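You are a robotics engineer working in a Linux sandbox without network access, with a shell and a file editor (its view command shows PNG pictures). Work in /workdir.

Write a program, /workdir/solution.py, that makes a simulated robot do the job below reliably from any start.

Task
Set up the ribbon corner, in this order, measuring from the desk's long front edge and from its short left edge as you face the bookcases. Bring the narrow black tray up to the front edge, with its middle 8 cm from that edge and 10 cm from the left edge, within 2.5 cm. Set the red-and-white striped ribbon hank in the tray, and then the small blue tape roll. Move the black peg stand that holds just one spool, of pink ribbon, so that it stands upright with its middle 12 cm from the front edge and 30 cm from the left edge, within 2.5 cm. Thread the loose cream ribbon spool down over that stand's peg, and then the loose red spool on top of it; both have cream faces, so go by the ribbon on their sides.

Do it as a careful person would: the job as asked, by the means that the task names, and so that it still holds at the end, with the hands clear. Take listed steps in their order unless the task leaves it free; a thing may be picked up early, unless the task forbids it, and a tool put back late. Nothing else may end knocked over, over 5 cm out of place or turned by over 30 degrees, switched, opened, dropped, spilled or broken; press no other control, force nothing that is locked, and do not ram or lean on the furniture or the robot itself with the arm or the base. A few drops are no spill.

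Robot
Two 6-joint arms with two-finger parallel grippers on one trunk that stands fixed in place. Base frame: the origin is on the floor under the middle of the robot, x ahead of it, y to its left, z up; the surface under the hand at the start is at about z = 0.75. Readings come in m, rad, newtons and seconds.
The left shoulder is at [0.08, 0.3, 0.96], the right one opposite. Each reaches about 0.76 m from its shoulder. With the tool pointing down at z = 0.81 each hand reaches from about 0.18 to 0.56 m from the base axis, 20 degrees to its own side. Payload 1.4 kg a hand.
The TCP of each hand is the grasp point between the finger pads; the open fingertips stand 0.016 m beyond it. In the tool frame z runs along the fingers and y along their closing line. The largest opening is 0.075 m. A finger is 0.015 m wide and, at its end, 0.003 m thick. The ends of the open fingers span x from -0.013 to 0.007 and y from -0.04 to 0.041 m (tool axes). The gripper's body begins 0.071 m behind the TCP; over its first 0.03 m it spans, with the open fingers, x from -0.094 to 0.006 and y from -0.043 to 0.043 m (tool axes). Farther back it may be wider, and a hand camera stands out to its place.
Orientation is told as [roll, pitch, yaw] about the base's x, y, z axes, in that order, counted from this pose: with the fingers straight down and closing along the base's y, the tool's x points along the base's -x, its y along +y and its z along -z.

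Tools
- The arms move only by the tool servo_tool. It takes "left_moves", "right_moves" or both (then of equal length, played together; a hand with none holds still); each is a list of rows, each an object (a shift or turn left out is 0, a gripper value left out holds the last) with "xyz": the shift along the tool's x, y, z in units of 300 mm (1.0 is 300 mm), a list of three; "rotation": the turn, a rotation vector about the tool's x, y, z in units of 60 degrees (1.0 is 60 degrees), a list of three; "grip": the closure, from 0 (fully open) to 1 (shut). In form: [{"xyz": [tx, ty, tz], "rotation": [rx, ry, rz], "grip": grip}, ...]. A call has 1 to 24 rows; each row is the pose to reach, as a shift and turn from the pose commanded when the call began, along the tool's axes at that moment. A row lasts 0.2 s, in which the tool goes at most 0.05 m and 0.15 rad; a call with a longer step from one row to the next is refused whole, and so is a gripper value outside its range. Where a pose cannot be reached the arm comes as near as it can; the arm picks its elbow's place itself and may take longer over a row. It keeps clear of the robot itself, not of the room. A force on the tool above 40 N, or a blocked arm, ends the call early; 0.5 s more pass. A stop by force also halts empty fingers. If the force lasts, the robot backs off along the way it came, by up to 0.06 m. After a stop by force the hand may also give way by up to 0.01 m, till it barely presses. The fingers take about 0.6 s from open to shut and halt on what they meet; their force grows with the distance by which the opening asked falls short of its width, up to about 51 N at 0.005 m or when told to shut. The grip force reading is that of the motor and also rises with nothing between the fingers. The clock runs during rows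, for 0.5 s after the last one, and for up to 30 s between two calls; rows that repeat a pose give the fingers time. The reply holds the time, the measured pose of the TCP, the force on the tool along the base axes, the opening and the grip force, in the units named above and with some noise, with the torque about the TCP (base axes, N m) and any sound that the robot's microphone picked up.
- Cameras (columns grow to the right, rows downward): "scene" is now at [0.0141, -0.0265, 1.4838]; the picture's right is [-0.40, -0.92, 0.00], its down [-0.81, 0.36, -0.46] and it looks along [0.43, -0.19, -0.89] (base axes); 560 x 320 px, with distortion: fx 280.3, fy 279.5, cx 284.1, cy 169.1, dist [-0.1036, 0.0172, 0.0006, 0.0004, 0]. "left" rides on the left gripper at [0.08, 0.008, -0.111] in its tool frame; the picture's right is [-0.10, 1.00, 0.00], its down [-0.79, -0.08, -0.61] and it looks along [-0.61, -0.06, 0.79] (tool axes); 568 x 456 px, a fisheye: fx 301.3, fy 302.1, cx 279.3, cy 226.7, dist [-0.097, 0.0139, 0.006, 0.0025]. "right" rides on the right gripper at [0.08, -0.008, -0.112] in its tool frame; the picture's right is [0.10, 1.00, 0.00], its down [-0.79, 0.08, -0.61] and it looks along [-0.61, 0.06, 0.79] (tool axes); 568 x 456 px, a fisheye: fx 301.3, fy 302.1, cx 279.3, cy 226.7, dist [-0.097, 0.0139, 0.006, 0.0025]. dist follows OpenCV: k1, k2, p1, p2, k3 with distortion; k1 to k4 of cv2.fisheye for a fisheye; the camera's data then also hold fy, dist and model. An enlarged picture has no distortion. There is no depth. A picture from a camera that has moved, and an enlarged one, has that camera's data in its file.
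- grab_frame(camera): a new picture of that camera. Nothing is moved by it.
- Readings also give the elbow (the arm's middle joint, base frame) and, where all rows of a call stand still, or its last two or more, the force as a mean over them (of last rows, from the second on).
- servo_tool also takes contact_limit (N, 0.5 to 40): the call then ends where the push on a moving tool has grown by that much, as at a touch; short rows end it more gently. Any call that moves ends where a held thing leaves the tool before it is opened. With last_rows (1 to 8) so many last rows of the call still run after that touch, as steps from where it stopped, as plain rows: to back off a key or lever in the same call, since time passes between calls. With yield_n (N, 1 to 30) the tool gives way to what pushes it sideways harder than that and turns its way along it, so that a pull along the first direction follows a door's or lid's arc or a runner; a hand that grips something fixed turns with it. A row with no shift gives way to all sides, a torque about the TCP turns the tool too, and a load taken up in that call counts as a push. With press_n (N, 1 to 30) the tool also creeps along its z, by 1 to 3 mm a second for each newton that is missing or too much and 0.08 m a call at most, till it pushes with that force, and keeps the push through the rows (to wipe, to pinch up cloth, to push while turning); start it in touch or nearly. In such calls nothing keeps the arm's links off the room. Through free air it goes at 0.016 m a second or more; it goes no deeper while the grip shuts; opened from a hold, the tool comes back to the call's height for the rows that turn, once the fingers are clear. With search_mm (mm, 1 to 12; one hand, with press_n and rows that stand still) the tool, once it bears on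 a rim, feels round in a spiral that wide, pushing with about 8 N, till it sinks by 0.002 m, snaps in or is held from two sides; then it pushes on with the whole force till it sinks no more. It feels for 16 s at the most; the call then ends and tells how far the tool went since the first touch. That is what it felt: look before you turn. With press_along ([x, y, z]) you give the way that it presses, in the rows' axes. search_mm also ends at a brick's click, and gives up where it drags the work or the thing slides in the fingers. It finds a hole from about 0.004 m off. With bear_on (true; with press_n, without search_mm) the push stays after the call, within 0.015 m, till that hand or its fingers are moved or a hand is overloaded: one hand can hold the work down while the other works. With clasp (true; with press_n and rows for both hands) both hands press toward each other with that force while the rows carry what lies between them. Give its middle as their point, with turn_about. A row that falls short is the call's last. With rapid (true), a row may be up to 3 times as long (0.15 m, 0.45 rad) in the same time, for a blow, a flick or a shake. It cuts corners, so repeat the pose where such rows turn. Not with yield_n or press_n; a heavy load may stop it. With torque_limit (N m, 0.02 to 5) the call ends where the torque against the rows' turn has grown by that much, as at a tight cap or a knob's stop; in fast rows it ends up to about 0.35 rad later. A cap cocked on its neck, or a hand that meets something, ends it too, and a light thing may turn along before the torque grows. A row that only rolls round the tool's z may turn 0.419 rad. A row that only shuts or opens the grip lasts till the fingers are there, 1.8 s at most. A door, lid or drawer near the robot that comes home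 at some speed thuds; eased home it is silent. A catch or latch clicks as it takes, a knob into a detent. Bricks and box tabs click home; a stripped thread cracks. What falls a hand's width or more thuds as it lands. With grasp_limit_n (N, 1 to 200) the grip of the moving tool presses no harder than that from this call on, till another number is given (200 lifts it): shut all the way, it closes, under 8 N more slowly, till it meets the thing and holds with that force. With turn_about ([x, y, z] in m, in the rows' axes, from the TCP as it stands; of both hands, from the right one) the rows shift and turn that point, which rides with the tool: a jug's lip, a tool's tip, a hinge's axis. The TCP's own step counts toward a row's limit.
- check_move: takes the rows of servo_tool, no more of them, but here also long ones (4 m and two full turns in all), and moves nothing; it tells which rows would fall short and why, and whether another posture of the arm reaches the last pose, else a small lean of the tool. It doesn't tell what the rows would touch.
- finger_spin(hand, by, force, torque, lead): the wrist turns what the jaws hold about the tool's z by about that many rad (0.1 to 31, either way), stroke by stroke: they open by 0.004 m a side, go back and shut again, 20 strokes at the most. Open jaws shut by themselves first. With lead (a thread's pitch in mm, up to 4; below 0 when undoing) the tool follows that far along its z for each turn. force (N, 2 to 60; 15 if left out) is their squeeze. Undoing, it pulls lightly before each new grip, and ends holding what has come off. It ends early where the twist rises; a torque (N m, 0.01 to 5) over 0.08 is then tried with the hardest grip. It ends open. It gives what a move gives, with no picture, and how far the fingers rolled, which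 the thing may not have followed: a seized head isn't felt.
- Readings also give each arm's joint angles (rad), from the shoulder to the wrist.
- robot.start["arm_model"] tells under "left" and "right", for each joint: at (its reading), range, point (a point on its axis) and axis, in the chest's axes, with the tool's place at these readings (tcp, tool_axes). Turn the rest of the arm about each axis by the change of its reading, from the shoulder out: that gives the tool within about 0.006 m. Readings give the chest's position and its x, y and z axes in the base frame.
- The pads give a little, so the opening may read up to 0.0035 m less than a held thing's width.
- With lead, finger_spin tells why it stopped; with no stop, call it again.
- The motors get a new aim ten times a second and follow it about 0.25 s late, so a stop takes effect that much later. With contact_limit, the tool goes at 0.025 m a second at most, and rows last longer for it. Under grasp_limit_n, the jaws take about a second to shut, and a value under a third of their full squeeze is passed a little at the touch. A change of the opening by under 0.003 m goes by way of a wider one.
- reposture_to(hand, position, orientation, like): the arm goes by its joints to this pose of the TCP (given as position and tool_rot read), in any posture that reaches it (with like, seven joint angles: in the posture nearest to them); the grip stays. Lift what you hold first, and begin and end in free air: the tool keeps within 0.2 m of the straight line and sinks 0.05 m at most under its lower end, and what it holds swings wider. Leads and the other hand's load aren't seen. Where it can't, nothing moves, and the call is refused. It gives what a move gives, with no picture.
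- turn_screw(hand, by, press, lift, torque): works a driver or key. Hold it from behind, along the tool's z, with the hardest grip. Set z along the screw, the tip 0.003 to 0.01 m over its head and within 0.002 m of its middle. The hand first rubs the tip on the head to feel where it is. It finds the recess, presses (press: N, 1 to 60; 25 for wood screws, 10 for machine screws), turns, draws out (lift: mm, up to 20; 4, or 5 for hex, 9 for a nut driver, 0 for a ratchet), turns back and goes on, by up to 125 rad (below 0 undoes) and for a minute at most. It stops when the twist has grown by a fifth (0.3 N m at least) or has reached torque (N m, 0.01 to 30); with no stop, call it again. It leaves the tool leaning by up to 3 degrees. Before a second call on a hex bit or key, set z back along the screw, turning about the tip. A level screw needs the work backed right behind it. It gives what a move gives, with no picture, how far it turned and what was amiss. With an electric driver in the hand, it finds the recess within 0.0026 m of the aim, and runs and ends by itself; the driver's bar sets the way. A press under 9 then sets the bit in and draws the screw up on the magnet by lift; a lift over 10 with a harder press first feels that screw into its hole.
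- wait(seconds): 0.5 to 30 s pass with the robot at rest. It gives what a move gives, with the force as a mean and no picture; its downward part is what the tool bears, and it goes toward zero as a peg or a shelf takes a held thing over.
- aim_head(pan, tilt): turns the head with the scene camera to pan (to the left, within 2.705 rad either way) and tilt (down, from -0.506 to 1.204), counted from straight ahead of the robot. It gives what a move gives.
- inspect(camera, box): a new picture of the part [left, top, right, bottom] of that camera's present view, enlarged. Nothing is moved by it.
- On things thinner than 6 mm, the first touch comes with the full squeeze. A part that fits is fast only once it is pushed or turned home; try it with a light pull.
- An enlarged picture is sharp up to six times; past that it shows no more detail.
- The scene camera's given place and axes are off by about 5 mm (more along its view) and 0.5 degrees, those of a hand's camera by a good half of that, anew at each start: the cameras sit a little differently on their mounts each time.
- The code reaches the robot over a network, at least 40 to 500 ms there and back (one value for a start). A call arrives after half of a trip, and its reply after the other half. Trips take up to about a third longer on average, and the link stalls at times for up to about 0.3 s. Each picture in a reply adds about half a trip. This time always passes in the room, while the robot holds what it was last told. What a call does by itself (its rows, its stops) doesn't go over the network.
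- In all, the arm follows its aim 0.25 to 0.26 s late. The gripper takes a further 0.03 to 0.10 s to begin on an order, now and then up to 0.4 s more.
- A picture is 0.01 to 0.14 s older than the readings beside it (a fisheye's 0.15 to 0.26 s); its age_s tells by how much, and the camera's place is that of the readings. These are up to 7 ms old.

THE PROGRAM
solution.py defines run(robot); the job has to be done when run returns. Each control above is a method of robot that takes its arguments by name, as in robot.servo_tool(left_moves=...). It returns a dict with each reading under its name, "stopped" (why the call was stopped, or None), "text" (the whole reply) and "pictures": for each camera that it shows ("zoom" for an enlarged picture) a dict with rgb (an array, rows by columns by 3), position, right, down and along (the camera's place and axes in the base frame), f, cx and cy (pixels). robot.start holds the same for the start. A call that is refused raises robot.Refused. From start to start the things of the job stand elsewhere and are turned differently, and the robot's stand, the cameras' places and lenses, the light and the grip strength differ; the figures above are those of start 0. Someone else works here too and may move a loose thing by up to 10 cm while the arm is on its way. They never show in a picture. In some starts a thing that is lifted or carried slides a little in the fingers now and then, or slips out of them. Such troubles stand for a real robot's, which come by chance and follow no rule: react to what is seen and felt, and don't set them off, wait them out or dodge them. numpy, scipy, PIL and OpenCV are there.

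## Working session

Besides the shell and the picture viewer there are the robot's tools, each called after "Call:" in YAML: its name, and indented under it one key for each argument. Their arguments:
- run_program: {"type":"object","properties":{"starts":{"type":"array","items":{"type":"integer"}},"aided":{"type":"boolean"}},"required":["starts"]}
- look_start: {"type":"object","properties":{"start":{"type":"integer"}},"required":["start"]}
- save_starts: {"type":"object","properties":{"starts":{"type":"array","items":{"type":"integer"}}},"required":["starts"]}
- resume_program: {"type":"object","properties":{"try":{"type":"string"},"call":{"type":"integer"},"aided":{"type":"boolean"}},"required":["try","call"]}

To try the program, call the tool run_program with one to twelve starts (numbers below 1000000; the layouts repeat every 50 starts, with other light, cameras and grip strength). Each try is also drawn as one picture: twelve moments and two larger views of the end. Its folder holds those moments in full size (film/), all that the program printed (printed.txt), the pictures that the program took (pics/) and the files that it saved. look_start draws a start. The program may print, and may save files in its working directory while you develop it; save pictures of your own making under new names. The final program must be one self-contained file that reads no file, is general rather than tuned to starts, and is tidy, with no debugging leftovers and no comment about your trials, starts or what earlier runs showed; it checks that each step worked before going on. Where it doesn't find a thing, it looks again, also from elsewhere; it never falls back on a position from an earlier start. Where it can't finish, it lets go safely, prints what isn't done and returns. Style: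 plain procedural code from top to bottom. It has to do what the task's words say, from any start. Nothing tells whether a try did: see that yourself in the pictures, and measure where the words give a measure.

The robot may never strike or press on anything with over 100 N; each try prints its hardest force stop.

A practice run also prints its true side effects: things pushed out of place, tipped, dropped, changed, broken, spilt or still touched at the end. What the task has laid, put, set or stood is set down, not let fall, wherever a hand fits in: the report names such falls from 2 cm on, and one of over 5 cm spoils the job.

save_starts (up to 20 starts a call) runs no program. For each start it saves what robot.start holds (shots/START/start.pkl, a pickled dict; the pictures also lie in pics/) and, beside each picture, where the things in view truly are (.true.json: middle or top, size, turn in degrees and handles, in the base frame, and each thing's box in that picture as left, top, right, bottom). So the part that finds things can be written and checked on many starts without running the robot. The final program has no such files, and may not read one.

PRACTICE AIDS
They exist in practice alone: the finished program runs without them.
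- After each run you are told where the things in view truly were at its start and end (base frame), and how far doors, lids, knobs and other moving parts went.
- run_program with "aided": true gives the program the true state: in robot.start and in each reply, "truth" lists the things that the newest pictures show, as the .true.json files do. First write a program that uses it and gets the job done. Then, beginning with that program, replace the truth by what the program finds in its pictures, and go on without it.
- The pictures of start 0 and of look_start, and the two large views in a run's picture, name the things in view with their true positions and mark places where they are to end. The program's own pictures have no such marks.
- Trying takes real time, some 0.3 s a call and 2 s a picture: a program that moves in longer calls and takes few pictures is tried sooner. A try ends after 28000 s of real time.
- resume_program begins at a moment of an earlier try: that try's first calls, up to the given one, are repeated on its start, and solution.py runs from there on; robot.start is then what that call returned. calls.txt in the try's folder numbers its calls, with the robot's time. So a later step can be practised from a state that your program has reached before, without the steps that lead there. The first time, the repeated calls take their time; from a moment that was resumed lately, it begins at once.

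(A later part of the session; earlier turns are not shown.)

```bash
cd /workdir && cat dev/p1_geom* dev/p2_fit* dev/p3_find*
```

```text
"""Sets up the ribbon corner: tray, hank, tape roll, peg stand and two spools."""
from functools import partial
from itertools import product

import cv2
import numpy as np
from scipy.spatial import cKDTree
from scipy.spatial.transform import Rotation

UP = np.array([0.0, 0.0, 1.0])
TOOL_DOWN = np.diag([-1.0, 1.0, -1.0])
DESK_Z = 0.75

# Places on the desk count from its front left corner: x away from the front edge, y to the left.
GOALS = {"tray": (0.08, -0.10), "stand": (0.12, -0.30)}
WORK_AREA = (0.58, 0.66)
LOOKOUTS = ((0.05, -0.12), (0.05, -0.4), (0.2, -0.12), (0.2, -0.4))
SPOOLS = ("cream spool", "red spool")
NAMES = ("tray", "hank", "roll", "stand", *SPOOLS)
PARCEL_HEIGHT = 0.22
ROUNDS = 16

# Sizes of the things, in metres.
TRAY_SIZE = np.array([0.0557, 0.135, 0.0165])
TRAY_FLOOR, TRAY_WALL, COMPARTMENT_SPACING = 0.004, 0.0025, 0.0451
HANK_SIZE = np.array([0.047, 0.0276, 0.015])
HANK_ROUNDING, STRIPE_WIDTH, STRIPE_START, STRIPE_SLANT = 0.0046, 0.006245, -0.0194, 0.204
ROLL_RADIUS, ROLL_BORE, ROLL_HEIGHT = 0.018, 0.01224, 0.01625
SPOOL_RADIUS, SPOOL_BORE, SPOOL_HEIGHT, RIBBON_RADIUS = 0.034, 0.0054, 0.023, 0.032
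PEG_RADIUS, STAND_HEIGHT, STAND_FOOT = 0.004, 0.14, 0.008
STACK_BASE = STAND_FOOT + SPOOL_HEIGHT
TRAY_CORNER, TRAY_UNDER, TRAY_LIP = 0.008, 0.0045, 0.0008


# ---------------------------------------------------------------- geometry

def norm(v):
    return np.linalg.norm(v, axis=-1)


def unit(v):
    return v / np.maximum(norm(v), 1e-12)[..., None]


def turn(vector):
    return Rotation.from_rotvec(vector).as_matrix()


def turn_vector(matrix):
    return Rotation.from_matrix(matrix).as_rotvec()


def turn_onto(a, b):
    """The shortest rotation that takes direction a to direction b."""
    axis = np.cross(a, b)
    return turn(unit(axis) * np.arctan2(norm(axis), a @ b))


def angle_between(a, b):
    return np.arctan2(norm(np.cross(a, b)), a @ b)


def frame(rotation, position):
    result = np.eye(4)
    result[:3, :3], result[:3, 3] = rotation, position
    return result


def upright(position, yaw=0.0):
    return frame(turn(UP * yaw), position)


def yaw_of(pose):
    return np.arctan2(pose[1, 0] - pose[0, 1], pose[0, 0] + pose[1, 1])


def shifted(pose, shift):
    return frame(pose[:3, :3], pose[:3, 3] + shift)


def inverse(pose):
    return frame(pose[:3, :3].T, -pose[:3, :3].T @ pose[:3, 3])


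def apply(pose, points):
    return np.asarray(points) @ pose[:3, :3].T + pose[:3, 3]


def ring(radius, z, count=48):
    a = (np.arange(count) + 0.5) * 2 * np.pi / count
    return np.column_stack([radius * np.cos(a), radius * np.sin(a), np.full(count, z)])


def rounded_outline(half_x, half_y, radius, z):
    circle = ring(radius, z, 24)
    return circle + np.sign(circle) * [half_x - radius, half_y - radius, 0]


# ---------------------------------------------------------------- cameras

def camera_axes(view):
    return np.array([view["right"], view["down"], view["along"]])


def moved_view(view, pose):
    right, down, along = camera_axes(view) @ pose[:3, :3].T
    return dict(view, position=apply(pose, view["position"]), right=right, down=down, along=along)


def project(view, points):
    local = (np.asarray(points, float) - view["position"]) @ camera_axes(view).T
    x, y, z = local[..., 0], local[..., 1], local[..., 2]
    if view.get("model") == "fisheye":
        off_axis = np.maximum(np.hypot(x, y), 1e-12)
        a = np.arctan2(off_axis, z)
        gain = a * np.polyval([*view["dist"][::-1], 1.0], a * a) / off_axis
        x, y = x * gain, y * gain
    else:
        x, y = x / np.maximum(z, 1e-3), y / np.maximum(z, 1e-3)
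        if view.get("model") == "radial":
            k1, k2, p1, p2, k3 = view["dist"]
            r2 = x * x + y * y
            gain = np.polyval([k3, k2, k1, 1.0], r2)
            x, y = (x * gain + 2 * p1 * x * y + p2 * (r2 + 2 * x * x),
                    y * gain + p1 * (r2 + 2 * y * y) + 2 * p2 * x * y)
    return np.stack([view["f"] * x + view["cx"], view.get("fy", view["f"]) * y + view["cy"]], -1)


def sight_line(view, pixel):
    """The direction in which a pixel looks."""
    matrix = np.array([[view["f"], 0, view["cx"]], [0, view.get("fy", view["f"]), view["cy"]], [0, 0, 1.0]])
    pixel = np.array([[pixel]], float)
    if view.get("model") == "fisheye":
        xy = cv2.fisheye.undistortPoints(pixel, matrix, np.array(view["dist"], float))
    else:
        xy = cv2.undistortPoints(pixel, matrix, np.array(view.get("dist", np.zeros(5)), float))
    return unit(np.append(xy.ravel(), 1.0) @ camera_axes(view))


def point_at_height(view, pixel, z):
    ray = sight_line(view, pixel)
    return view["position"] + ray * (z - view["position"][2]) / min(ray[2], -1e-3)


def sample(image, pixels):
    pixels = np.asarray(pixels, np.float32)
    grid = pixels.reshape(pixels.shape[0], -1, 2)
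    values = cv2.remap(image, grid[..., 0], grid[..., 1], cv2.INTER_LINEAR, borderMode=cv2.BORDER_REPLICATE)
    return values.reshape(pixels.shape[:-1] + image.shape[2:])


def in_picture(view, pixels, border=2):
    height, width = view["rgb"].shape[:2]
    return np.all((pixels >= border) & (pixels <= [width - 1 - border, height - 1 - border]), axis=-1)


def hide(view, parts):
    """Marks the pixels that these convex parts cover, so that no edge is sought there."""
    for points in parts:
        points = points[(points - view["position"]) @ view["along"] > 0.01]
        if len(points) > 2:
            hull = cv2.convexHull(np.clip(project(view, points), -5000, 5000).round().astype(np.int32))
            cv2.fillConvexPoly(view["hidden"], hull, 1)
            cv2.polylines(view["hidden"], [hull], True, 1, 5)


# ---------------------------------------------------------------- shapes and their edges

DARK, RED, BLUE, CREAM = range(4)


def prepared(picture):
    """The picture with its colours measured against the white desk, as four layers."""
    view = dict(picture)
    rgb = cv2.GaussianBlur(picture["rgb"].astype(np.float32), (0, 0), 0.7)
    thinned = rgb[::4, ::4].reshape(-1, 3)
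    light = thinned.mean(1)
    bright = thinned[light >= 0.6 * np.percentile(light, 90)]
    tint = bright / np.maximum(bright.mean(1, keepdims=True), 1.0)
    plain = norm(tint - np.median(tint, axis=0))
    view["white"] = np.maximum(np.median(bright[plain <= np.median(plain)], axis=0), 1.0)
    r, g, b = np.moveaxis(rgb / view["white"], -1, 0)
    view["light"] = ((r + g + b) / 3).astype(np.float32)
    view["layers"] = np.stack([1 - view["light"], r - g, b - r, r - (g + b) / 2], -1).astype(np.float32)
    view["burnt out"] = cv2.erode((rgb[..., :2].min(-1) > 249).astype(np.uint8), np.ones((5, 5), np.uint8))
    view["hidden"] = np.full(r.shape, view.get("model") == "fisheye", np.uint8)
    cv2.circle(view["hidden"], (int(view["cx"]), int(view["cy"])), int(0.95 * min(view["f"], 1000)), 0, -1)
    return view


def edge_rows(points, outward, along, layer):
    """One row for each edge point: its place, the way out of the coloured side, the edge's run."""
    return np.column_stack([points, outward, along, np.full(len(points), layer)])


def silhouette(vertices, eye, spacing, layer):
    """The outline of a convex body as seen from the eye."""
    ahead = unit(vertices.mean(0) - eye)
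    rays = (vertices - eye) @ turn_onto(UP, ahead)
    flat = rays[:, :2] / np.maximum(rays[:, 2:], 1e-3)
    loop = vertices[cv2.convexHull((flat * 1000).astype(np.float32), returnPoints=False).ravel()]
    runs = np.roll(loop, -1, axis=0) - loop
    lengths = norm(np.cross(runs, ahead))
    ends = np.cumsum(lengths)
    stations = np.arange(spacing / 2, ends[-1], spacing)
    which = np.searchsorted(ends, stations)
    points = loop[which] + runs[which] * (1 - (ends[which] - stations) / lengths[which])[:, None]
    return edge_rows(points, points - vertices.mean(0), unit(runs[which]), layer)


def circle_edges(radius, z, count, layer, sense=1.0):
    points = ring(radius, z, count)
    radial = points * [1, 1, 0] / radius
    return edge_rows(points, sense * radial, np.cross(UP, radial), layer)


def tray_edges(eye):
    half = TRAY_SIZE / 2
    levels = [(-half[2], TRAY_UNDER), (0.3 * TRAY_UNDER - half[2], 0.3 * TRAY_UNDER), (TRAY_UNDER - half[2], 0.0),
              (half[2] - TRAY_LIP, 0.0), (half[2], TRAY_LIP)]
    body = [rounded_outline(half[0] - inset, half[1] - inset, TRAY_CORNER - inset, z) for z, inset in levels]
    return silhouette(np.vstack(body), eye, 0.003, DARK)


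def roll_edges(eye):
    top = ROLL_HEIGHT / 2 * (1 if eye[2] > 0 else -1)
    body = np.vstack([ring(ROLL_RADIUS, top), ring(ROLL_RADIUS, -top)])
    return np.vstack([silhouette(body, eye, 0.0015, BLUE), circle_edges(ROLL_BORE, top, 40, BLUE, -1.0)])


def hank_edges(eye, slant=STRIPE_SLANT):
    core = HANK_SIZE / 2 - HANK_ROUNDING
    ball = np.vstack([ring(np.cos(a), np.sin(a), 16) for a in np.radians(np.arange(-75, 76, 30))])
    outline = silhouette(np.sign(ball) * core + ball * HANK_ROUNDING, eye, 0.001, RED)
    band = (outline[:, 0] - slant * outline[:, 1] - STRIPE_START) / STRIPE_WIDTH
    rows = [outline[(np.abs(band % 2 - 0.5) < 0.35) & (band > 0) | (band > 6.2)]]
    girth = [(y, s * HANK_SIZE[2] / 2, 0, s) for y in np.linspace(-core[1], core[1], 7) for s in (-1, 1)]
    girth += [(s * HANK_SIZE[1] / 2, z, s, 0) for z in np.linspace(-core[2], core[2], 3) for s in (-1, 1)]
    y, z, normal_y, normal_z = np.array(girth).T
    normals = np.column_stack([0 * y, normal_y, normal_z])
    for index in range(7):
        points = np.column_stack([STRIPE_START + index * STRIPE_WIDTH + slant * y, y, z])
        outward = np.tile([1.0 if index % 2 else -1.0, 0, 0], (len(y), 1))
        along = unit(np.cross(normals, [1.0, -slant, 0]))
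        seen = (np.sum(normals * unit(eye - points), 1) > 0.25) & (np.abs(points[:, 0]) < core[0] + 0.001)
        rows.append(edge_rows(points, outward, along, RED)[seen])
    return np.vstack(rows)


def spool_edges(eye):
    top = SPOOL_HEIGHT / 2 * (1 if eye[2] > 0 else -1)
    return np.vstack([circle_edges(SPOOL_RADIUS, top, 96, CREAM), circle_edges(SPOOL_BORE, top, 24, DARK)])


def whole_spool_edges(eye):
    under = circle_edges(SPOOL_RADIUS, -SPOOL_HEIGHT / 2 * np.sign(eye[2]), 96, CREAM)
    return np.vstack([spool_edges(eye), under[np.sum(under[:, 3:6] * unit(eye - under[:, :3]), 1) > -0.1]])


def bare_stand_edges(eye, threaded=0):
    """The foot's near edge, and the peg above the pink spool and those threaded on top of it."""
    across = unit(np.cross(UP, eye))
    heights = np.linspace(0.045 + threaded * SPOOL_HEIGHT, STAND_HEIGHT - 0.004, 24)
    rows = [edge_rows(heights[:, None] * UP + s * PEG_RADIUS * across, np.tile(s * across, (24, 1)),
                      np.tile(UP, (24, 1)), DARK) for s in (-1, 1)]
    tip, foot = circle_edges(PEG_RADIUS, STAND_HEIGHT, 24, DARK), circle_edges(SPOOL_RADIUS, 0.0, 72, DARK)
    beyond = -1.0 if eye[2] > STAND_HEIGHT else 1.0
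    return np.vstack(rows + [tip[beyond * (tip[:, 3:6] @ unit(eye * [1, 1, 0])) > 0.3],
                             foot[np.sum(foot[:, 3:6] * unit(eye - foot[:, :3]), 1) > 0.2]])


def stand_edges(eye):
    return np.vstack([bare_stand_edges(eye), circle_edges(SPOOL_RADIUS, STACK_BASE, 72, CREAM)])


def finger_edges(side):
    """The outline of the wide open fingers and of the gripper's body, as the hand's own camera sees it."""
    outer = np.array([[6.0, 41.0, 13.0], [6.0, 44.5, -8.0], [6.0, 47.0, -16.0], [6.0, 60.5, -48.0]]) / 1000
    inner = np.array([[-7.1, 38.2, 16.0], [-19.3, 38.2, 2.0], [-48.2, 40.1, -30.0]]) / 1000
    body = np.array([[4.0, 0.0, -73.1], [4.0, 14.0 if side == "right" else -14.0, -73.1]]) / 1000
    lines = [(body, UP)] + [(line * [1, s, 1], out) for s in (-1, 1) for line, out in ((outer, [0, s, 0]), (inner, [-1, 0, 0]))]
    return np.vstack([edge_rows(np.linspace(a, b, 12, endpoint=False), np.tile(out, (12, 1)), np.tile(unit(b - a), (12, 1)), DARK)
                      for line, out in lines for a, b in zip(line, line[1:])])


def upper_part(shape):
    """What shows of a shape that lies in the tray."""
    def edges(eye):
        rows = shape(eye)
        return rows[rows[:, 2] > 0.002]
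    return edges


# ---------------------------------------------------------------- fitting a shape to a picture

def edges_in_view(view, shape, pose):
    """The shape's visible edge points: places, pixels, outward normals in the picture, layers."""
    rows = shape(apply(inverse(pose), view["position"]))
    points = apply(pose, rows[:, :3])
    pixels = project(view, points)
    outward = project(view, points + 1e-4 * unit(rows[:, 3:6]) @ pose[:3, :3].T) - pixels
    along = unit(project(view, points + 1e-4 * rows[:, 6:9] @ pose[:3, :3].T) - pixels)
    normals = along[:, ::-1] * [1, -1]
    normals *= np.sign(np.sum(normals * outward, 1, keepdims=True))
    seen = in_picture(view, pixels)
    index = np.round(pixels[seen]).astype(int)
    seen[seen] = view["hidden"][index[:, 1], index[:, 0]] == 0
    return points[seen], pixels[seen], normals[seen], rows[seen, 9].astype(int)


def edge_strength(fall, layers):
    """How well a fall in the four layers suits each point's kind of edge; 1 is a clear edge."""
    kind = layers.reshape((-1,) + (1,) * (fall.ndim - 2))
    faint = np.hypot(fall[..., DARK] / 0.012, fall[..., CREAM] / 0.006)
    return np.select([kind == DARK, kind == RED, kind == BLUE],
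                     [fall[..., DARK] / 0.04, fall[..., RED] / 0.035, fall[..., BLUE] / 0.025], faint)


def measure_edges(view, pixels, normals, layers, reach):
    """For each edge point the distance to the picture's edge along its normal, and that edge's strength."""
    steps = np.arange(-np.ceil(reach) - 1.5, np.ceil(reach) + 1.6, 0.5)
    along = normals[:, ::-1] * [1, -1]
    spots = pixels[:, None] + steps[None, :, None] * normals[:, None]
    profile = np.mean([sample(view["layers"], spots + s * along[:, None]) for s in (-1.0, 0.0, 1.0)], axis=0)
    strength = edge_strength((profile[:, :-4] - profile[:, 4:]) / 2, layers)
    steps = steps[3:-3]
    middle = strength[:, 1:-1]
    peaks = np.where((middle >= strength[:, :-2]) & (middle > strength[:, 2:]), np.maximum(middle, 0), 0)
    best = np.argmax(np.sqrt(peaks) * np.exp(-0.7 * (steps / reach) ** 2), axis=1)
    rows = np.arange(len(best))
    before, peak, after = (strength[rows, best + k] for k in range(3))
    fine = np.clip(0.5 * (before - after) / np.minimum(before - 2 * peak + after, -1e-6), -1, 1)
    return steps[best] + 0.5 * fine, peaks[rows, best]


def pixels_per_metre(view, point):
    across = unit(np.cross(point - view["position"], view["down"]))
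    return norm(project(view, point + 1e-3 * across) - project(view, point)) / 1e-3


def fit(view, shape, guess, reach=0.004, tilt=0.08, height=0.02, depth=0.05, spin=0.3):
    """Moves a shape until its edges lie on the picture's.

    Tilt, height, depth and spin say how far it may stray from the guess. Returns the pose, the share
    of the shape's edges that the picture confirms, and the pose's covariance (turn, then shift).
    """
    pose = guess
    scale = pixels_per_metre(view, guess[:3, 3])
    ray = unit(guess[:3, 3] - view["position"])
    prior = np.diag([tilt, tilt, spin, 0.1, 0.1, height]) ** 2
    prior = np.linalg.inv(prior)
    prior[3:, 3:] += np.outer(ray, ray) / depth ** 2
    share, covariance = 0.0, np.linalg.inv(prior)
    for span in np.maximum(reach * scale * np.array([1, 1, 0.7, 0.5, 0.3, 0.2, 0.1, 0.1]), 2.0):
        points, pixels, normals, layers = edges_in_view(view, shape, pose)
        if len(points) < 12:
            return pose, 0.0, covariance
        gap, strength = measure_edges(view, pixels, normals, layers, span)
        trust = np.clip(strength - 0.3, 0, 1)
        lever = points - pose[:3, 3]
        motions = [np.cross(axis, lever) for axis in np.eye(3)] + list(np.eye(3))
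        slopes = np.column_stack([np.sum((project(view, points + 1e-5 * m) - pixels) * normals, 1) / 1e-5
                                  for m in motions])
        strayed = np.concatenate([turn_vector(pose[:3, :3] @ guess[:3, :3].T), pose[:3, 3] - guess[:3, 3]])
        step = np.zeros(6)
        for width in np.geomspace(span, max(0.2 * span, 0.5), 5):
            weight = trust / (1 + ((gap - slopes @ step) / width) ** 2) ** 2
            covariance = np.linalg.inv(slopes.T @ (slopes * weight[:, None]) + prior)
            step = covariance @ (slopes.T @ (weight * gap) - prior @ strayed)
        pose = frame(turn(step[:3]) @ pose[:3, :3], pose[:3, 3] + step[3:])
        close = np.abs(gap - slopes @ step) < max(0.7, 0.00035 * scale)
        legible = sample(view["burnt out"], pixels).ravel() == 0
        share = np.sum(close & (strength > 0.6) & legible) / max(np.sum(legible), 0.6 * len(points))
    return pose, share, covariance


def slide_to_match(view, shape, guesses, reach):
    """Tries each guess at every shift across the line of sight and returns the best match."""
    centre = guesses[0][:3, 3]
    scale = pixels_per_metre(view, centre)
    shrink = min(1.0, 1000.0 / scale)
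    small = cv2.resize(view["layers"], None, fx=shrink, fy=shrink, interpolation=cv2.INTER_AREA)
    small = cv2.GaussianBlur(small, (0, 0), 0.8)
    span = int(reach * scale * shrink) + 1
    falls = [np.pad(-np.gradient(small, axis=axis), ((span, span + 1), (span, span + 1), (0, 0))) for axis in (1, 0)]
    best_score, best = -1.0, guesses[0]
    for guess in guesses:
        _, pixels, normals, layers = edges_in_view(view, shape, guess)
        if len(pixels) < 12:
            continue
        corners = np.round((pixels + 0.5) * shrink - 0.5).astype(int)
        score = np.zeros((2 * span + 1, 2 * span + 1), np.float32)
        for (u, v), normal, layer in zip(corners, normals, layers):
            window = (slice(v, v + 2 * span + 1), slice(u, u + 2 * span + 1))
            fall = normal[0] * falls[0][window] + normal[1] * falls[1][window]
            score += np.tanh(np.maximum(edge_strength(fall[None], layer[None])[0], 0) / 2) * (0.4 if layer == CREAM else 1)
        score /= len(pixels)
        if score.max() > best_score:
            shift = (np.array(np.unravel_index(np.argmax(score), score.shape))[::-1] - span) / shrink
            ray = sight_line(view, project(view, guess[:3, 3]) + shift)
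            before = guess[:3, 3] - view["position"]
            best_score, best = score.max(), frame(guess[:3, :3], view["position"] + ray * norm(before))
    return best


# ---------------------------------------------------------------- finding things in a picture

REST_HEIGHT = {"tray": TRAY_SIZE[2] / 2, "hank": HANK_SIZE[2] / 2, "roll": ROLL_HEIGHT / 2,
               "spool": SPOOL_HEIGHT / 2, "stand": 0.0}
GOOD_SHARE = {"tray": 0.6, "hank": 0.5, "roll": 0.6, "spool": 0.55, "stand": 0.6}


def kind_of(name):
    return name.split()[-1]


def lies_in(tray, position):
    return tray is not None and np.all(np.abs(apply(inverse(tray), position)) < TRAY_SIZE / 2 + [0, 0, 0.008])


def is_threaded(things, name):
    return (name in SPOOLS and name in things and "stand" in things
            and norm(things[name][:2, 3] - things["stand"][:2, 3]) < 0.012 and things[name][2, 3] > DESK_Z + STACK_BASE)


def shapes_of(kind, position, things):
    """The shapes that a kind of thing may show at a position among these things, the likeliest first."""
    if kind == "stand":
        threaded = sum(is_threaded(things, name) for name in SPOOLS)
        return [partial(bare_stand_edges, threaded=threaded) if threaded else stand_edges]
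    shapes = {"tray": [tray_edges], "roll": [roll_edges], "spool": [spool_edges],
              "hank": [partial(hank_edges, slant=slant) for slant in (STRIPE_SLANT, -STRIPE_SLANT)]}[kind]
    return [upper_part(shape) for shape in shapes] if kind != "tray" and lies_in(things.get("tray"), position) else shapes


def match(view, kind, guesses, reach, things, tilt=0.08, height=0.02):
    """The best fit of a kind of thing within reach of the guesses, as pose, share and covariance."""
    results = []
    for rank, shape in enumerate(shapes_of(kind, guesses[0][:3, 3], things)):
        guess = slide_to_match(view, shape, guesses, reach)
        if height < 0.01:
            guess = frame(guess[:3, :3], point_at_height(view, project(view, guess[:3, 3]), guesses[0][2, 3]))
        result = fit(view, shape, guess, min(reach, 0.006), 0.001 if kind == "hank" else tilt, height,
                     spin=0.3 if kind in ("tray", "hank") else 0.001)
        results.append((result[1] - 0.15 * rank - 0.6 * abs(yaw_of(result[0] @ inverse(guess))), result))
    return max(results, key=lambda result: result[0])[1]


def likeness(view, kind, spots):
    """How much the picture looks as if such a thing stood at each of these spots."""
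    def layer(which, offsets):
        pixels = project(view, spots[:, None] + offsets)
        usable = in_picture(view, pixels) & (sample(view["hidden"], pixels) == 0)
        return sample(view["layers"], pixels)[..., which] * usable

    if kind == "tray":
        return np.clip(layer(DARK, np.vstack([ring(0.01, 0.0, 4), ring(0.022, 0.0, 8)])) - 0.55, 0, 0.2).mean(1)
    if kind == "roll":
        return np.clip(layer(BLUE, ring(0.015, ROLL_HEIGHT / 2, 12)), 0, 0.25).mean(1)
    if kind == "hank":
        red = np.clip(layer(RED, np.vstack([ring(r, HANK_SIZE[2] / 2, 9) for r in (0.005, 0.012)])), 0, 0.4)
        return red.mean(1) * red.std(1) * 4
    if kind == "spool":
        top = SPOOL_HEIGHT / 2
        return layer(DARK, ring(0.002, top, 4)).mean(1) - np.sort(layer(DARK, ring(0.014, top, 10)), 1)[:, -2]
    heights = np.linspace(0.045, 0.13, 7)[:, None] * UP
    across = 0.011 * unit(np.cross(UP, view["position"] - spots))[:, None]
    beside = np.maximum(layer(DARK, heights + across), layer(DARK, heights - across))
    foot = layer(DARK, ring(0.02, STAND_FOOT + SPOOL_HEIGHT, 8))
    tip = layer(DARK, np.array([[0, 0, STAND_HEIGHT + 0.02]]))[:, 0]
    return np.clip(layer(DARK, heights) - beside, 0, 0.5).mean(1) - 0.3 * np.clip(np.median(foot, 1), 0, 1) - 0.05 * tip


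def search(view, kind, desk, things, tilt=0.01, height=0.002):
    """The poses of the things of a kind that rest on the desk's left end, best first."""
    xs, ys = np.arange(0.0, WORK_AREA[0], 0.004), np.arange(-WORK_AREA[1], 0.0, 0.004)
    grid = np.stack([*np.meshgrid(xs, ys, indexing="ij"), np.full((len(xs), len(ys)), REST_HEIGHT[kind])], -1)
    spots = apply(desk, grid.reshape(-1, 3))
    scores = likeness(view, kind, spots)
    if kind in ("tray", "hank", "roll"):
        scores = cv2.GaussianBlur(scores.reshape(len(xs), len(ys)), (0, 0), 5 if kind == "tray" else 1.5).ravel()
    yaws = {"tray": [np.arange(-90, 90, 7.5)], "hank": [np.arange(0, 180, 12), np.arange(180, 360, 12)]}.get(kind, [[0]])
    found = []
    for _ in range(8 if kind == "spool" else 4):
        spot = spots[np.argmax(scores)]
        if scores.max() < 0.02:
            break
        scores[norm(spots - spot) < (0.06 if kind == "tray" else 0.03)] = 0
        reach = 0.045 if kind == "tray" else 0.014
        results = [match(view, kind, [upright(spot, yaw) for yaw in np.radians(group)], reach, things, tilt, height)
                   for group in yaws]
        pose, share, _ = max(results, key=lambda result: result[1])
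        if share > GOOD_SHARE[kind] and all(norm(pose[:3, 3] - rival[:3, 3]) > 0.02 for _, rival in found):
            found.append((share, pose))
    return [pose for _, pose in sorted(found, key=lambda result: -result[0])]


def ribbon_redness(view, pose):
    """How red the side of a spool is against its face, or None if the side doesn't show."""
    eye = apply(inverse(pose), view["position"])
    top = SPOOL_HEIGHT / 2 * np.sign(eye[2])
    side = np.vstack([ring(RIBBON_RADIUS, z * top) for z in (-0.6, -0.3, 0.0, 0.3)])
    crossing = side + (eye - side) * ((top - side[:, 2]) / (eye[2] - side[:, 2]))[:, None]
    facing = np.sum(unit(side * [1, 1, 0]) * (eye - side), 1) > 0
    pixels = project(view, apply(pose, side[facing & (norm(crossing[:, :2]) > SPOOL_RADIUS + 0.0015)]))
    if len(pixels) < 10 or not in_picture(view, pixels).all():
        return None
    rgb = view["rgb"].astype(np.float32)
    ribbon = np.median(sample(rgb, pixels), axis=0) + 1
    face = np.median(sample(rgb, project(view, apply(pose, ring(0.02, top)))), axis=0) + 1
    return np.log(ribbon[0] / ribbon[1]) - np.log(face[0] / face[1])


def top_view(view, image, origin, xs, ys):
    """The picture laid out on the desk's plane, over a grid in the origin's frame, and where it shows."""
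    grid = np.stack([*np.meshgrid(xs, ys, indexing="ij"), np.zeros((len(xs), len(ys)))], -1)
    pixels = project(view, apply(origin, grid))
    return sample(image, pixels), in_picture(view, pixels) & (sample(view["hidden"], pixels) == 0)


def sharp_lines(strip, shown):
    """How sharply the colour changes from row to row of a top view; soft shadows count little."""
    strip = cv2.blur(strip, (9, 1))
    bend = norm(3 * (strip[8:-4] - strip[4:-8]) - (strip[12:] - strip[:-12])) * shown[12:] * shown[:-12]
    return np.pad(bend, ((6, 6), (0, 0)))


def find_desk(view):
    """The desk's frame: origin at the front left corner, x away from the front edge, y to the left."""
    colours = cv2.GaussianBlur(np.log(view["rgb"] + np.float32(8)), (0, 0), 0.6)
    best, origin = 0.0, None
    xs, ys = np.arange(0.36, 0.7, 0.005), np.arange(0.05, 0.5, 0.001)
    for angle in np.radians(np.arange(-10, 10.1, 0.25)):
        strip, shown = top_view(view, colours, upright(DESK_Z * UP, angle), xs, ys)
        scores = np.percentile(sharp_lines(strip.swapaxes(0, 1), shown.T), 35, axis=1)
        if scores.max() > max(best, 0.08):
            best, origin = scores.max(), upright(DESK_Z * UP, angle) @ upright([0, ys[np.argmax(scores)], 0])
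    if origin is None:
        return None
    xs = np.arange(0.08, 0.56, 0.001)
    strip, shown = top_view(view, colours, origin, xs, np.arange(-0.009, 0.0095, 0.001))
    left_edge = np.minimum(sharp_lines(strip.swapaxes(0, 1), shown.T).max(0), 0.5 * best)
    lines = np.zeros(len(xs))
    for angle in np.radians(np.arange(-1, 1.1, 0.25)):
        strip, shown = top_view(view, colours, origin @ upright([0, 0, 0], angle), xs, np.arange(-0.42, -0.01, 0.005))
        lines = np.maximum(lines, np.percentile(sharp_lines(strip, shown), 35, axis=1))
    # Floor boards and patches of sun run like the front edge too: it is the innermost line that ends the left one.
    for row in range(len(xs) - 41, 45, -1):
        if lines[row] > 0.06 and lines[row] == lines[row - 4:row + 5].max():
            if lines[row] > 0.25 or left_edge[row - 45:row - 15].mean() < 0.6 * left_edge[row:row + 40].mean():
                return origin @ upright([xs[row], 0, 0])
    return None


def find_parcels(view, desk):
    """How far each centimetre of the desk lies from the tall pink parcels."""
    xs, ys = np.arange(0.0, 0.9, 0.01), -np.arange(0.0, 0.9, 0.01)
    layers, shown = top_view(view, view["layers"] / np.maximum(view["light"], 0.1)[..., None], desk, xs, ys)
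    pink = shown & (layers[..., DARK] < 2.0) & (layers[..., RED] > 0.14) & (layers[..., RED] + layers[..., BLUE] > -0.06)
    pink = cv2.morphologyEx(pink.astype(np.uint8), cv2.MORPH_OPEN, np.ones((5, 5), np.uint8))
    return 0.01 * cv2.distanceTransform(1 - pink, cv2.DIST_L2, 5) - 0.025
```

```bash
cd /workdir && cat dev/p4_arm.py dev/devlog.py dev/p5_move.py
```

```text
# ---------------------------------------------------------------- the arms

SHOULDERS = {"left": np.array([0.06, 0.3, 0.96]), "right": np.array([0.06, -0.3, 0.96])}
SHOULDER_AHEAD, UPPER_ARM, FOREARM, WRIST = 0.02, 0.264, 0.2522, 0.074
WRIST_IN_TOOL = np.array([-0.0434, 0.0, -0.1666])
JOINT_LOW = np.array([-2.5, -1.5, -0.2, -1.29, -1.53, -2.05])
JOINT_HIGH = np.array([2.5, 2.05, 2.8, 1.77, 1.53, 2.05])
LONGEST_REACH = 0.5135
WIDE_OPEN, GRIP_FORCE, MOST_ROWS = 0.075, 35, 23
PARKED = {"left": np.array([0.33, 0.43, 0.92]), "right": np.array([0.33, -0.43, 0.92])}


def other(side):
    return "left" if side == "right" else "right"


def hand_pose(position, yaw=0.0, pitch=0.0, lean=0.0):
    """The tool with its fingers down, swung forward by the pitch and then turned by the yaw."""
    return frame(Rotation.from_euler("ZXY", [yaw, lean, -pitch]).as_matrix() @ TOOL_DOWN, position)


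def hand_numbers(pose):
    yaw, lean, pitch = Rotation.from_matrix(pose[:3, :3] @ TOOL_DOWN).as_euler("ZXY")
    return np.array([*pose[:3, 3], yaw, -pitch, lean])


def poses_between(start, end, step, turn_step):
    first, last = hand_numbers(start), hand_numbers(end)
    count = int(max(norm(last[:3] - first[:3]) / step, norm(last[3:] - first[3:]) / turn_step)) + 1
    return [hand_pose(numbers[:3], *numbers[3:]) for numbers in np.linspace(first, last, count + 1)[1:]]


def pose_from_joints(side, joints):
    swing, shoulder, elbow, nod, lean, roll = joints
    slopes = np.cumsum([shoulder, elbow, nod])
    lengths = np.array([UPPER_ARM, FOREARM, WRIST])
    wrist = turn(UP * swing) @ [SHOULDER_AHEAD + lengths @ np.sin(slopes), 0, lengths @ np.cos(slopes)]
    rotation = turn(UP * swing) @ Rotation.from_euler("YXZ", [slopes[2] - np.pi, lean, roll]).as_matrix() @ TOOL_DOWN
    return frame(rotation, SHOULDERS[side] + wrist - rotation @ WRIST_IN_TOOL)


def joints_for(side, pose):
    """The joint angles for a tool pose, and how much farther the arm could stretch there."""
    wrist = apply(pose, WRIST_IN_TOOL) - SHOULDERS[side]
    swing = np.arctan2(wrist[1], wrist[0])
    tilt, lean, roll = Rotation.from_matrix(turn(-UP * swing) @ pose[:3, :3] @ TOOL_DOWN).as_euler("YXZ")
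    ahead = np.hypot(wrist[0], wrist[1]) - SHOULDER_AHEAD + WRIST * np.sin(tilt)
    above = wrist[2] + WRIST * np.cos(tilt)
    reach = np.hypot(ahead, above)
    elbow = np.arccos((min(reach, LONGEST_REACH) ** 2 - UPPER_ARM ** 2 - FOREARM ** 2) / (2 * UPPER_ARM * FOREARM))
    shoulder = np.arctan2(ahead, above) - np.arctan2(FOREARM * np.sin(elbow), UPPER_ARM + FOREARM * np.cos(elbow))
    return np.array([swing, shoulder, elbow, tilt + np.pi - shoulder - elbow, lean, roll]), LONGEST_REACH - reach


def friction_at(joints):
    """By how much each joint trails its command; the shoulder's share grows with the weight that it bears."""
    return np.radians([0.14, 0.3 + 0.68 * max(np.sin(joints[1]), 0.0), 0.3, 0.13, 0.2, 0.15])


def corrected(side, errors, reading):
    """Where the tool truly is, given the errors of the arm's six joints and of its place."""
    joints = joints_for(side, reading)[0]
    change = pose_from_joints(side, joints + errors[:6]) @ inverse(pose_from_joints(side, joints))
    return shifted(change @ reading, errors[6:])


def as_read(side, errors, pose):
    """What the readings say when the tool is truly at this pose, and the room that the joints have left."""
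    joints, stretch = joints_for(side, shifted(pose, -errors[6:]))
    joints = joints - errors[:6]
    room = min(stretch, 0.1 * np.min(np.minimum(joints - JOINT_LOW, JOINT_HIGH - joints)))
    return pose_from_joints(side, joints), room


# ---------------------------------------------------------------- what takes up room

BODIES = {"tray": [(TRAY_SIZE / 2, TRAY_CORNER, 0.0)],
          "hank": [(HANK_SIZE / 2, HANK_ROUNDING, 0.0)],
          "roll": [(np.array([ROLL_RADIUS, ROLL_RADIUS, ROLL_HEIGHT / 2]), ROLL_RADIUS, 0.0)],
          "spool": [(np.array([SPOOL_RADIUS, SPOOL_RADIUS, SPOOL_HEIGHT / 2]), SPOOL_RADIUS, 0.0)],
          "stand": [(np.array([SPOOL_RADIUS, SPOOL_RADIUS, STACK_BASE / 2]), SPOOL_RADIUS, STACK_BASE / 2),
                    (np.array([PEG_RADIUS, PEG_RADIUS, STAND_HEIGHT / 2]), PEG_RADIUS, STAND_HEIGHT / 2)]}


def block(first, last, counts):
    """Points on the skin of a block between two rectangles, each given as x, x, y, y, z."""
    u, v, w = np.meshgrid(*(np.linspace(0, 1, count) for count in counts), indexing="ij")
    skin = (u % 1 == 0) | (v % 1 == 0) | (w % 1 == 0)
    x0, x1, y0, y1, z = (np.array(first) + w[skin][:, None] * np.subtract(last, first)).T
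    return np.column_stack([x0 + u[skin] * (x1 - x0), y0 + v[skin] * (y1 - y0), z])


def finger_parts(opening):
    inner = opening / 2
    finger = np.vstack([block((-0.007, 0.007, inner, inner + 0.003, 0.016), (-0.03, 0.007, inner, inner + 0.008, -0.004), (4, 2, 4)),
                        block((-0.04, 0.007, inner, inner + 0.011, -0.012), (-0.094, 0.007, inner, inner + 0.025, -0.053), (8, 2, 5)),
                        block((-0.094, 0.007, inner, inner + 0.025, -0.06), (-0.094, 0.007, inner, inner + 0.025, -0.07), (8, 2, 2))])
    return [finger, finger * [1, -1, 1]]


def hand_parts(side):
    """The gripper's body, its motor and wrist, the camera's stalk and the camera, in the tool's frame."""
    y = 0.008 if side == "left" else -0.008
    return [block((-0.094, 0.006, -0.05, 0.05, -0.066), (-0.094, 0.006, -0.05, 0.05, -0.1), (10, 10, 4)),
            np.vstack([ring(0.036, z, 18) + [WRIST_IN_TOOL[0], 0, 0] for z in np.arange(-0.11, -0.26, -0.013)]),
            block((-0.01, 0.07, y - 0.01, y + 0.01, -0.113), (-0.01, 0.07, y - 0.01, y + 0.01, -0.135), (8, 3, 3)),
            block((0.07, 0.096, y - 0.013, y + 0.013, -0.108), (0.07, 0.098, y - 0.013, y + 0.013, -0.136), (3, 3, 3))]


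HAND_PARTS = {side: hand_parts(side) for side in SHOULDERS}


def thing_parts(name):
    parts = []
    for half, radius, middle in BODIES[kind_of(name)]:
        outline = rounded_outline(half[0], half[1], radius, 0.0)
        sides = np.linspace(outline, np.roll(outline, 1, axis=0), 1 if half[1] == radius else 10, endpoint=False)
        outline = sides.reshape(-1, 3)[::1 if half[1] == radius else 2]
        parts.append(np.vstack([outline + UP * z for z in np.linspace(middle - half[2], middle + half[2], 2 + int(half[2] / 0.01))]))
    return parts


def distance_to(name, pose, points):
    """How near the points come to a thing."""
    local = apply(inverse(pose), points)
    nearest = np.inf
    for half, radius, middle in BODIES[kind_of(name)]:
        beyond = np.maximum(np.abs(local - UP * middle) - half + [radius, radius, 0], 0)
        beside = np.maximum(np.hypot(beyond[:, 0], beyond[:, 1]) - radius, 0)
        nearest = min(nearest, np.hypot(beside, beyond[:, 2]).min())
    return nearest


import time as _time
_DEV = {"log": open("dev_log.txt", "w"), "n": 0, "cell": None, "t0": _time.time()}
np.set_printoptions(precision=4, suppress=True, linewidth=200)
def note(text):
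    cell = _DEV["cell"]
    _DEV["log"].write(f"{cell['reply'].get('t', 0) if cell else 0:6.1f} {text}\n"); _DEV["log"].flush()
def note_things(cell):
    for name, pose in cell["things"].items():
        note(f"  = {name} {np.round(pose[:3, 3], 4)} yaw {np.degrees(yaw_of(pose)):.1f} rel {np.round(apply(inverse(cell['desk']), pose[:3, 3])[:2], 4)}")
def snap(view, kind, pose, text, shape=None):
    key = id(view["rgb"])
    if _DEV.get("key") != key:
        _DEV["n"] += 1; _DEV["key"] = key; _DEV["keep"] = view["rgb"]; _DEV["line"] = 0
        _DEV["im"] = view["rgb"][..., ::-1].copy()
        cv2.putText(_DEV["im"], f"{_DEV['n']} t={_DEV['cell']['reply'].get('t', 0):.0f}", (3, _DEV["im"].shape[0] - 5), 0, 0.5, (0, 255, 255), 1)
    if _DEV.get("dump", False) and "tool" in view and "dist" not in view:
        import pickle
        pickle.dump(({k: v for k, v in view.items() if k not in ("layers", "light")}, kind, pose, dict(_DEV["cell"]["things"])), open(f"view_{_DEV['n']:03d}.pkl", "wb"))
    im = _DEV["im"]
    for u in edges_in_view(view, shape or shapes_of(kind, pose[:3, 3], _DEV["cell"]["things"])[0], pose)[1][::2]:
        cv2.circle(im, tuple(int(a) for a in np.round(u * 16)), 12, (0, 255, 0), -1, cv2.LINE_AA, 4)
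    _DEV["line"] += 1
    cv2.putText(im, text, (3, 14 * _DEV["line"]), 0, 0.45, (0, 0, 0), 3); cv2.putText(im, text, (3, 14 * _DEV["line"]), 0, 0.45, (0, 255, 255), 1)
    cv2.imwrite(f"snap_{_DEV['n']:03d}.jpg", im)
    note(f"    snap {_DEV['n']} {text}")


# ---------------------------------------------------------------- moving

class Setback(Exception):
    """A step did not work out; the hands let go and the desk is looked at anew."""


def read_pose(reply, side):
    rotation = Rotation.from_euler("xyz", reply[f"{side}_tool_rot"]).as_matrix()
    return frame(rotation @ TOOL_DOWN, reply[f"{side}_position"])


def tool_pose(cell, side):
    return corrected(side, cell[side]["errors"], read_pose(cell["reply"], side))


def opening_of(cell, side):
    return cell["reply"][f"{side}_opening"]


def hand_in_room(cell, side):
    tool = tool_pose(cell, side)
    return [apply(tool, part) for part in finger_parts(opening_of(cell, side)) + HAND_PARTS[side]]


def thing_in_room(cell, name):
    return [apply(cell["things"][name], part) for part in thing_parts(name)]


def update_load(cell, side):
    """What a hand holds goes where the hand goes."""
    tool = tool_pose(cell, side)
    for name, in_hand in cell[side]["load"].items():
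        cell["things"][name] = tool @ in_hand


def send(cell, side, rows, **options):
    cell["reply"] = cell["robot"].servo_tool(**{f"{side}_moves": rows}, **options)
    update_load(cell, side)
    if cell["reply"]["stopped"]:
        raise Setback(f"the {side} hand was stopped: {cell['reply']['stopped']}")


def play(cell, side, poses):
    """Takes the tool through these poses, one row each. Each joint is led by as much as its friction holds back."""
    arm = cell[side]
    joints = first = joints_for(side, read_pose(cell["reply"], side))[0]
    here, lead, rows = inverse(pose_from_joints(side, joints + arm["lead"])), arm["lead"], []
    for pose in poses:
        change = joints_for(side, as_read(side, arm["errors"], pose)[0])[0] - joints
        joints = joints + change
        friction = friction_at(joints)
        lead = np.clip(lead + 8 * change, -friction, friction)
        step = here @ pose_from_joints(side, joints + lead)
        rows.append({"xyz": (step[:3, 3] / 0.3).tolist(), "rotation": (turn_vector(step[:3, :3]) * 3 / np.pi).tolist()})
    arm["lead"] = np.zeros(6)
    send(cell, side, rows + rows[-1:])
    reached = joints_for(side, read_pose(cell["reply"], side))[0]
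    slid = (np.abs(reached - first) > 0.002) & (np.abs(lead) == friction)
    arm["lead"] = np.where(slid, lead, np.clip(joints + lead - reached, -friction, friction))


def set_opening(cell, side, opening):
    send(cell, side, [{"grip": float(np.clip(1 - opening / WIDE_OPEN, 0, 1))}], grasp_limit_n=GRIP_FORCE)


def within_reach(cell, side, pose):
    return corrected(side, cell[side]["errors"], as_read(side, cell[side]["errors"], pose)[0])


def move_to(cell, side, target, step=0.03):
    for _ in range(5):
        poses = poses_between(tool_pose(cell, side), target, step, 0.085)
        play(cell, side, poses[:MOST_ROWS])
        if len(poses) <= MOST_ROWS:
            return
    raise Setback(f"the {side} hand does not get where it is sent")


def settle(cell, side, target, tolerance=0.001, tries=6):
    """Nudges the tool until it is there or something holds it up; returns how far it still is off."""
    target = within_reach(cell, side, target)
    for attempt in range(tries + 1):
        tool = tool_pose(cell, side)
        miss = target[:3, 3] - tool[:3, 3]
        twist = norm(turn_vector(target[:3, :3] @ tool[:3, :3].T))
        held_up = attempt > 0 and miss[2] < -0.0015 and cell["reply"][f"{side}_wrist_force"][2] > 6
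        if attempt == tries or held_up or (norm(miss * [1, 1, 0.6]) < tolerance and twist < 20 * tolerance):
            note(f"  settle {side} n={attempt} miss={np.round(miss * 1e3, 1)} twist={np.degrees(twist):.1f}")  #DEV
            return miss
        move_to(cell, side, target, 0.01)


def lower(cell, side, target, step=0.003):
    """Goes down to a pose in short steps, steering for it on the way; says whether nothing held it up."""
    target, heights = within_reach(cell, side, target), []
    while True:
        off = (tool_pose(cell, side) - target)[:3, 3]
        heights.append(off[2])
        note(f"  lower {side} off={np.round(off * 1e3, 1)} F={cell['reply'][side + '_wrist_force']}")  #DEV
        if off[2] < 0.001 or (len(heights) > 3 and heights[-4] - off[2] < 0.002):
            return off[2] < 0.003
        move_to(cell, side, shifted(target, [*0.35 * off[:2], max(off[2] - step, 0.0)]))


# ---------------------------------------------------------------- keeping clear

def room_around(cell, points, ignoring=()):
    """How near the points come to the things, to the parcels and to the robot's trunk."""
    gaps = [distance_to(name, pose, points) for name, pose in cell["things"].items() if name not in ignoring]
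    gaps.append(np.min(points[:, 0] - np.where(points[:, 2] < 0.88, 0.16, 0.125)))
    on_desk = apply(inverse(cell["desk"]), points)
    to_parcels = sample(cell["parcels"], np.column_stack([-on_desk[:, 1], on_desk[:, 0]]) / 0.01)
    gaps.append(np.min(np.maximum(to_parcels, on_desk[:, 2] - PARCEL_HEIGHT)))
    return min(gaps)


def route_room(cell, side, stops, least):
    """The narrowest gap on the way through these stops; gives up once it is under the least."""
    arm = cell[side]
    points = np.vstack(finger_parts(opening_of(cell, side)) + HAND_PARTS[side]
                       + [apply(in_hand, part) for name, in_hand in arm["load"].items() for part in thing_parts(name)])
    other_hand = cKDTree(np.vstack(hand_in_room(cell, other(side))))
    narrowest = np.inf
    for pose in stops[:1] + [pose for a, b in zip(stops, stops[1:]) for pose in poses_between(a, b, 0.02, 0.15)]:
        reading, room = as_read(side, arm["errors"], pose)
        placed = apply(corrected(side, arm["errors"], reading), points)
        narrowest = min(narrowest, room + 0.04, room_around(cell, placed, arm["load"]), placed[:, 2].min() - DESK_Z,
                        other_hand.query(placed[::4], distance_upper_bound=0.1)[0].min() - 0.02)
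        if narrowest < least:
            break
    return narrowest


def travel(cell, side, target):
    """Goes up, across and down to a pose; a load is carried as low as the way allows."""
    start = tool_pose(cell, side)
    wanted = 0.02 if cell[side]["has looked"] else 0.04
    first, last = hand_numbers(start), hand_numbers(target)
    middle, aside = (first + last)[:2] / 2, unit(np.cross(UP, last[:3] - first[:3]))[:2]
    detours = [middle + aside * offset for offset in (0, -0.07, 0.07, -0.14, 0.14)] + [(first[0], last[1]), (last[0], first[1])]
    routes = []
    for rise, via in product(np.arange(0, 0.24, 0.015), detours):
        z = max(first[2], last[2]) + rise
        stops = [hand_pose([*place, z], *angles) for place, angles in
                 ((first[:2], first[3:]), (via, (first + last)[3:] / 2), (last[:2], last[3:]))]
        on_desk = apply(inverse(cell["desk"]), stops[1][:3, 3])
        if via is detours[0] or not cell[side]["load"] or (on_desk[0] > 0.04 and on_desk[1] < -0.04):
            length = norm(via - first[:2]) + norm(via - last[:2])
            routes.append((length + rise * (4.0 if cell[side]["load"] else 0.7), stops[::2] if via is detours[0] else stops))
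    best_cost, best = np.inf, None
    for cost, stops in sorted(routes, key=lambda route: route[0]):
        if cost >= best_cost:
            break
        least = max(0.003, wanted * (1 - np.sqrt(min(best_cost - cost, 2.0) / 2.0)))
        room = route_room(cell, side, stops, least)
        if room >= least:
            best_cost, best = cost + 2.0 * max(0, 1 - room / wanted) ** 2, stops
    if best is None:
        raise Setback(f"there is no clear way for the {side} hand")
    note(f" travel {side} to {np.round(last, 3)} z={best[0][2, 3]:.3f} stops={len(best)} cost={best_cost:.2f}")  #DEV
    for stop in best + [target]:
        tool = tool_pose(cell, side)
        if norm(stop[:3, 3] - tool[:3, 3]) > 0.004 or norm(stop[:3, :3] - tool[:3, :3]).max() > 0.03:
            move_to(cell, side, stop, 0.02 if cell[side]["load"] else 0.03)
            if not cell[side]["has looked"] and stop is not target:
                look(cell, side)


def park(cell, side):
    if norm(tool_pose(cell, side)[:3, 3] - PARKED[side]) > 0.04:
        travel(cell, side, hand_pose(PARKED[side]))
```

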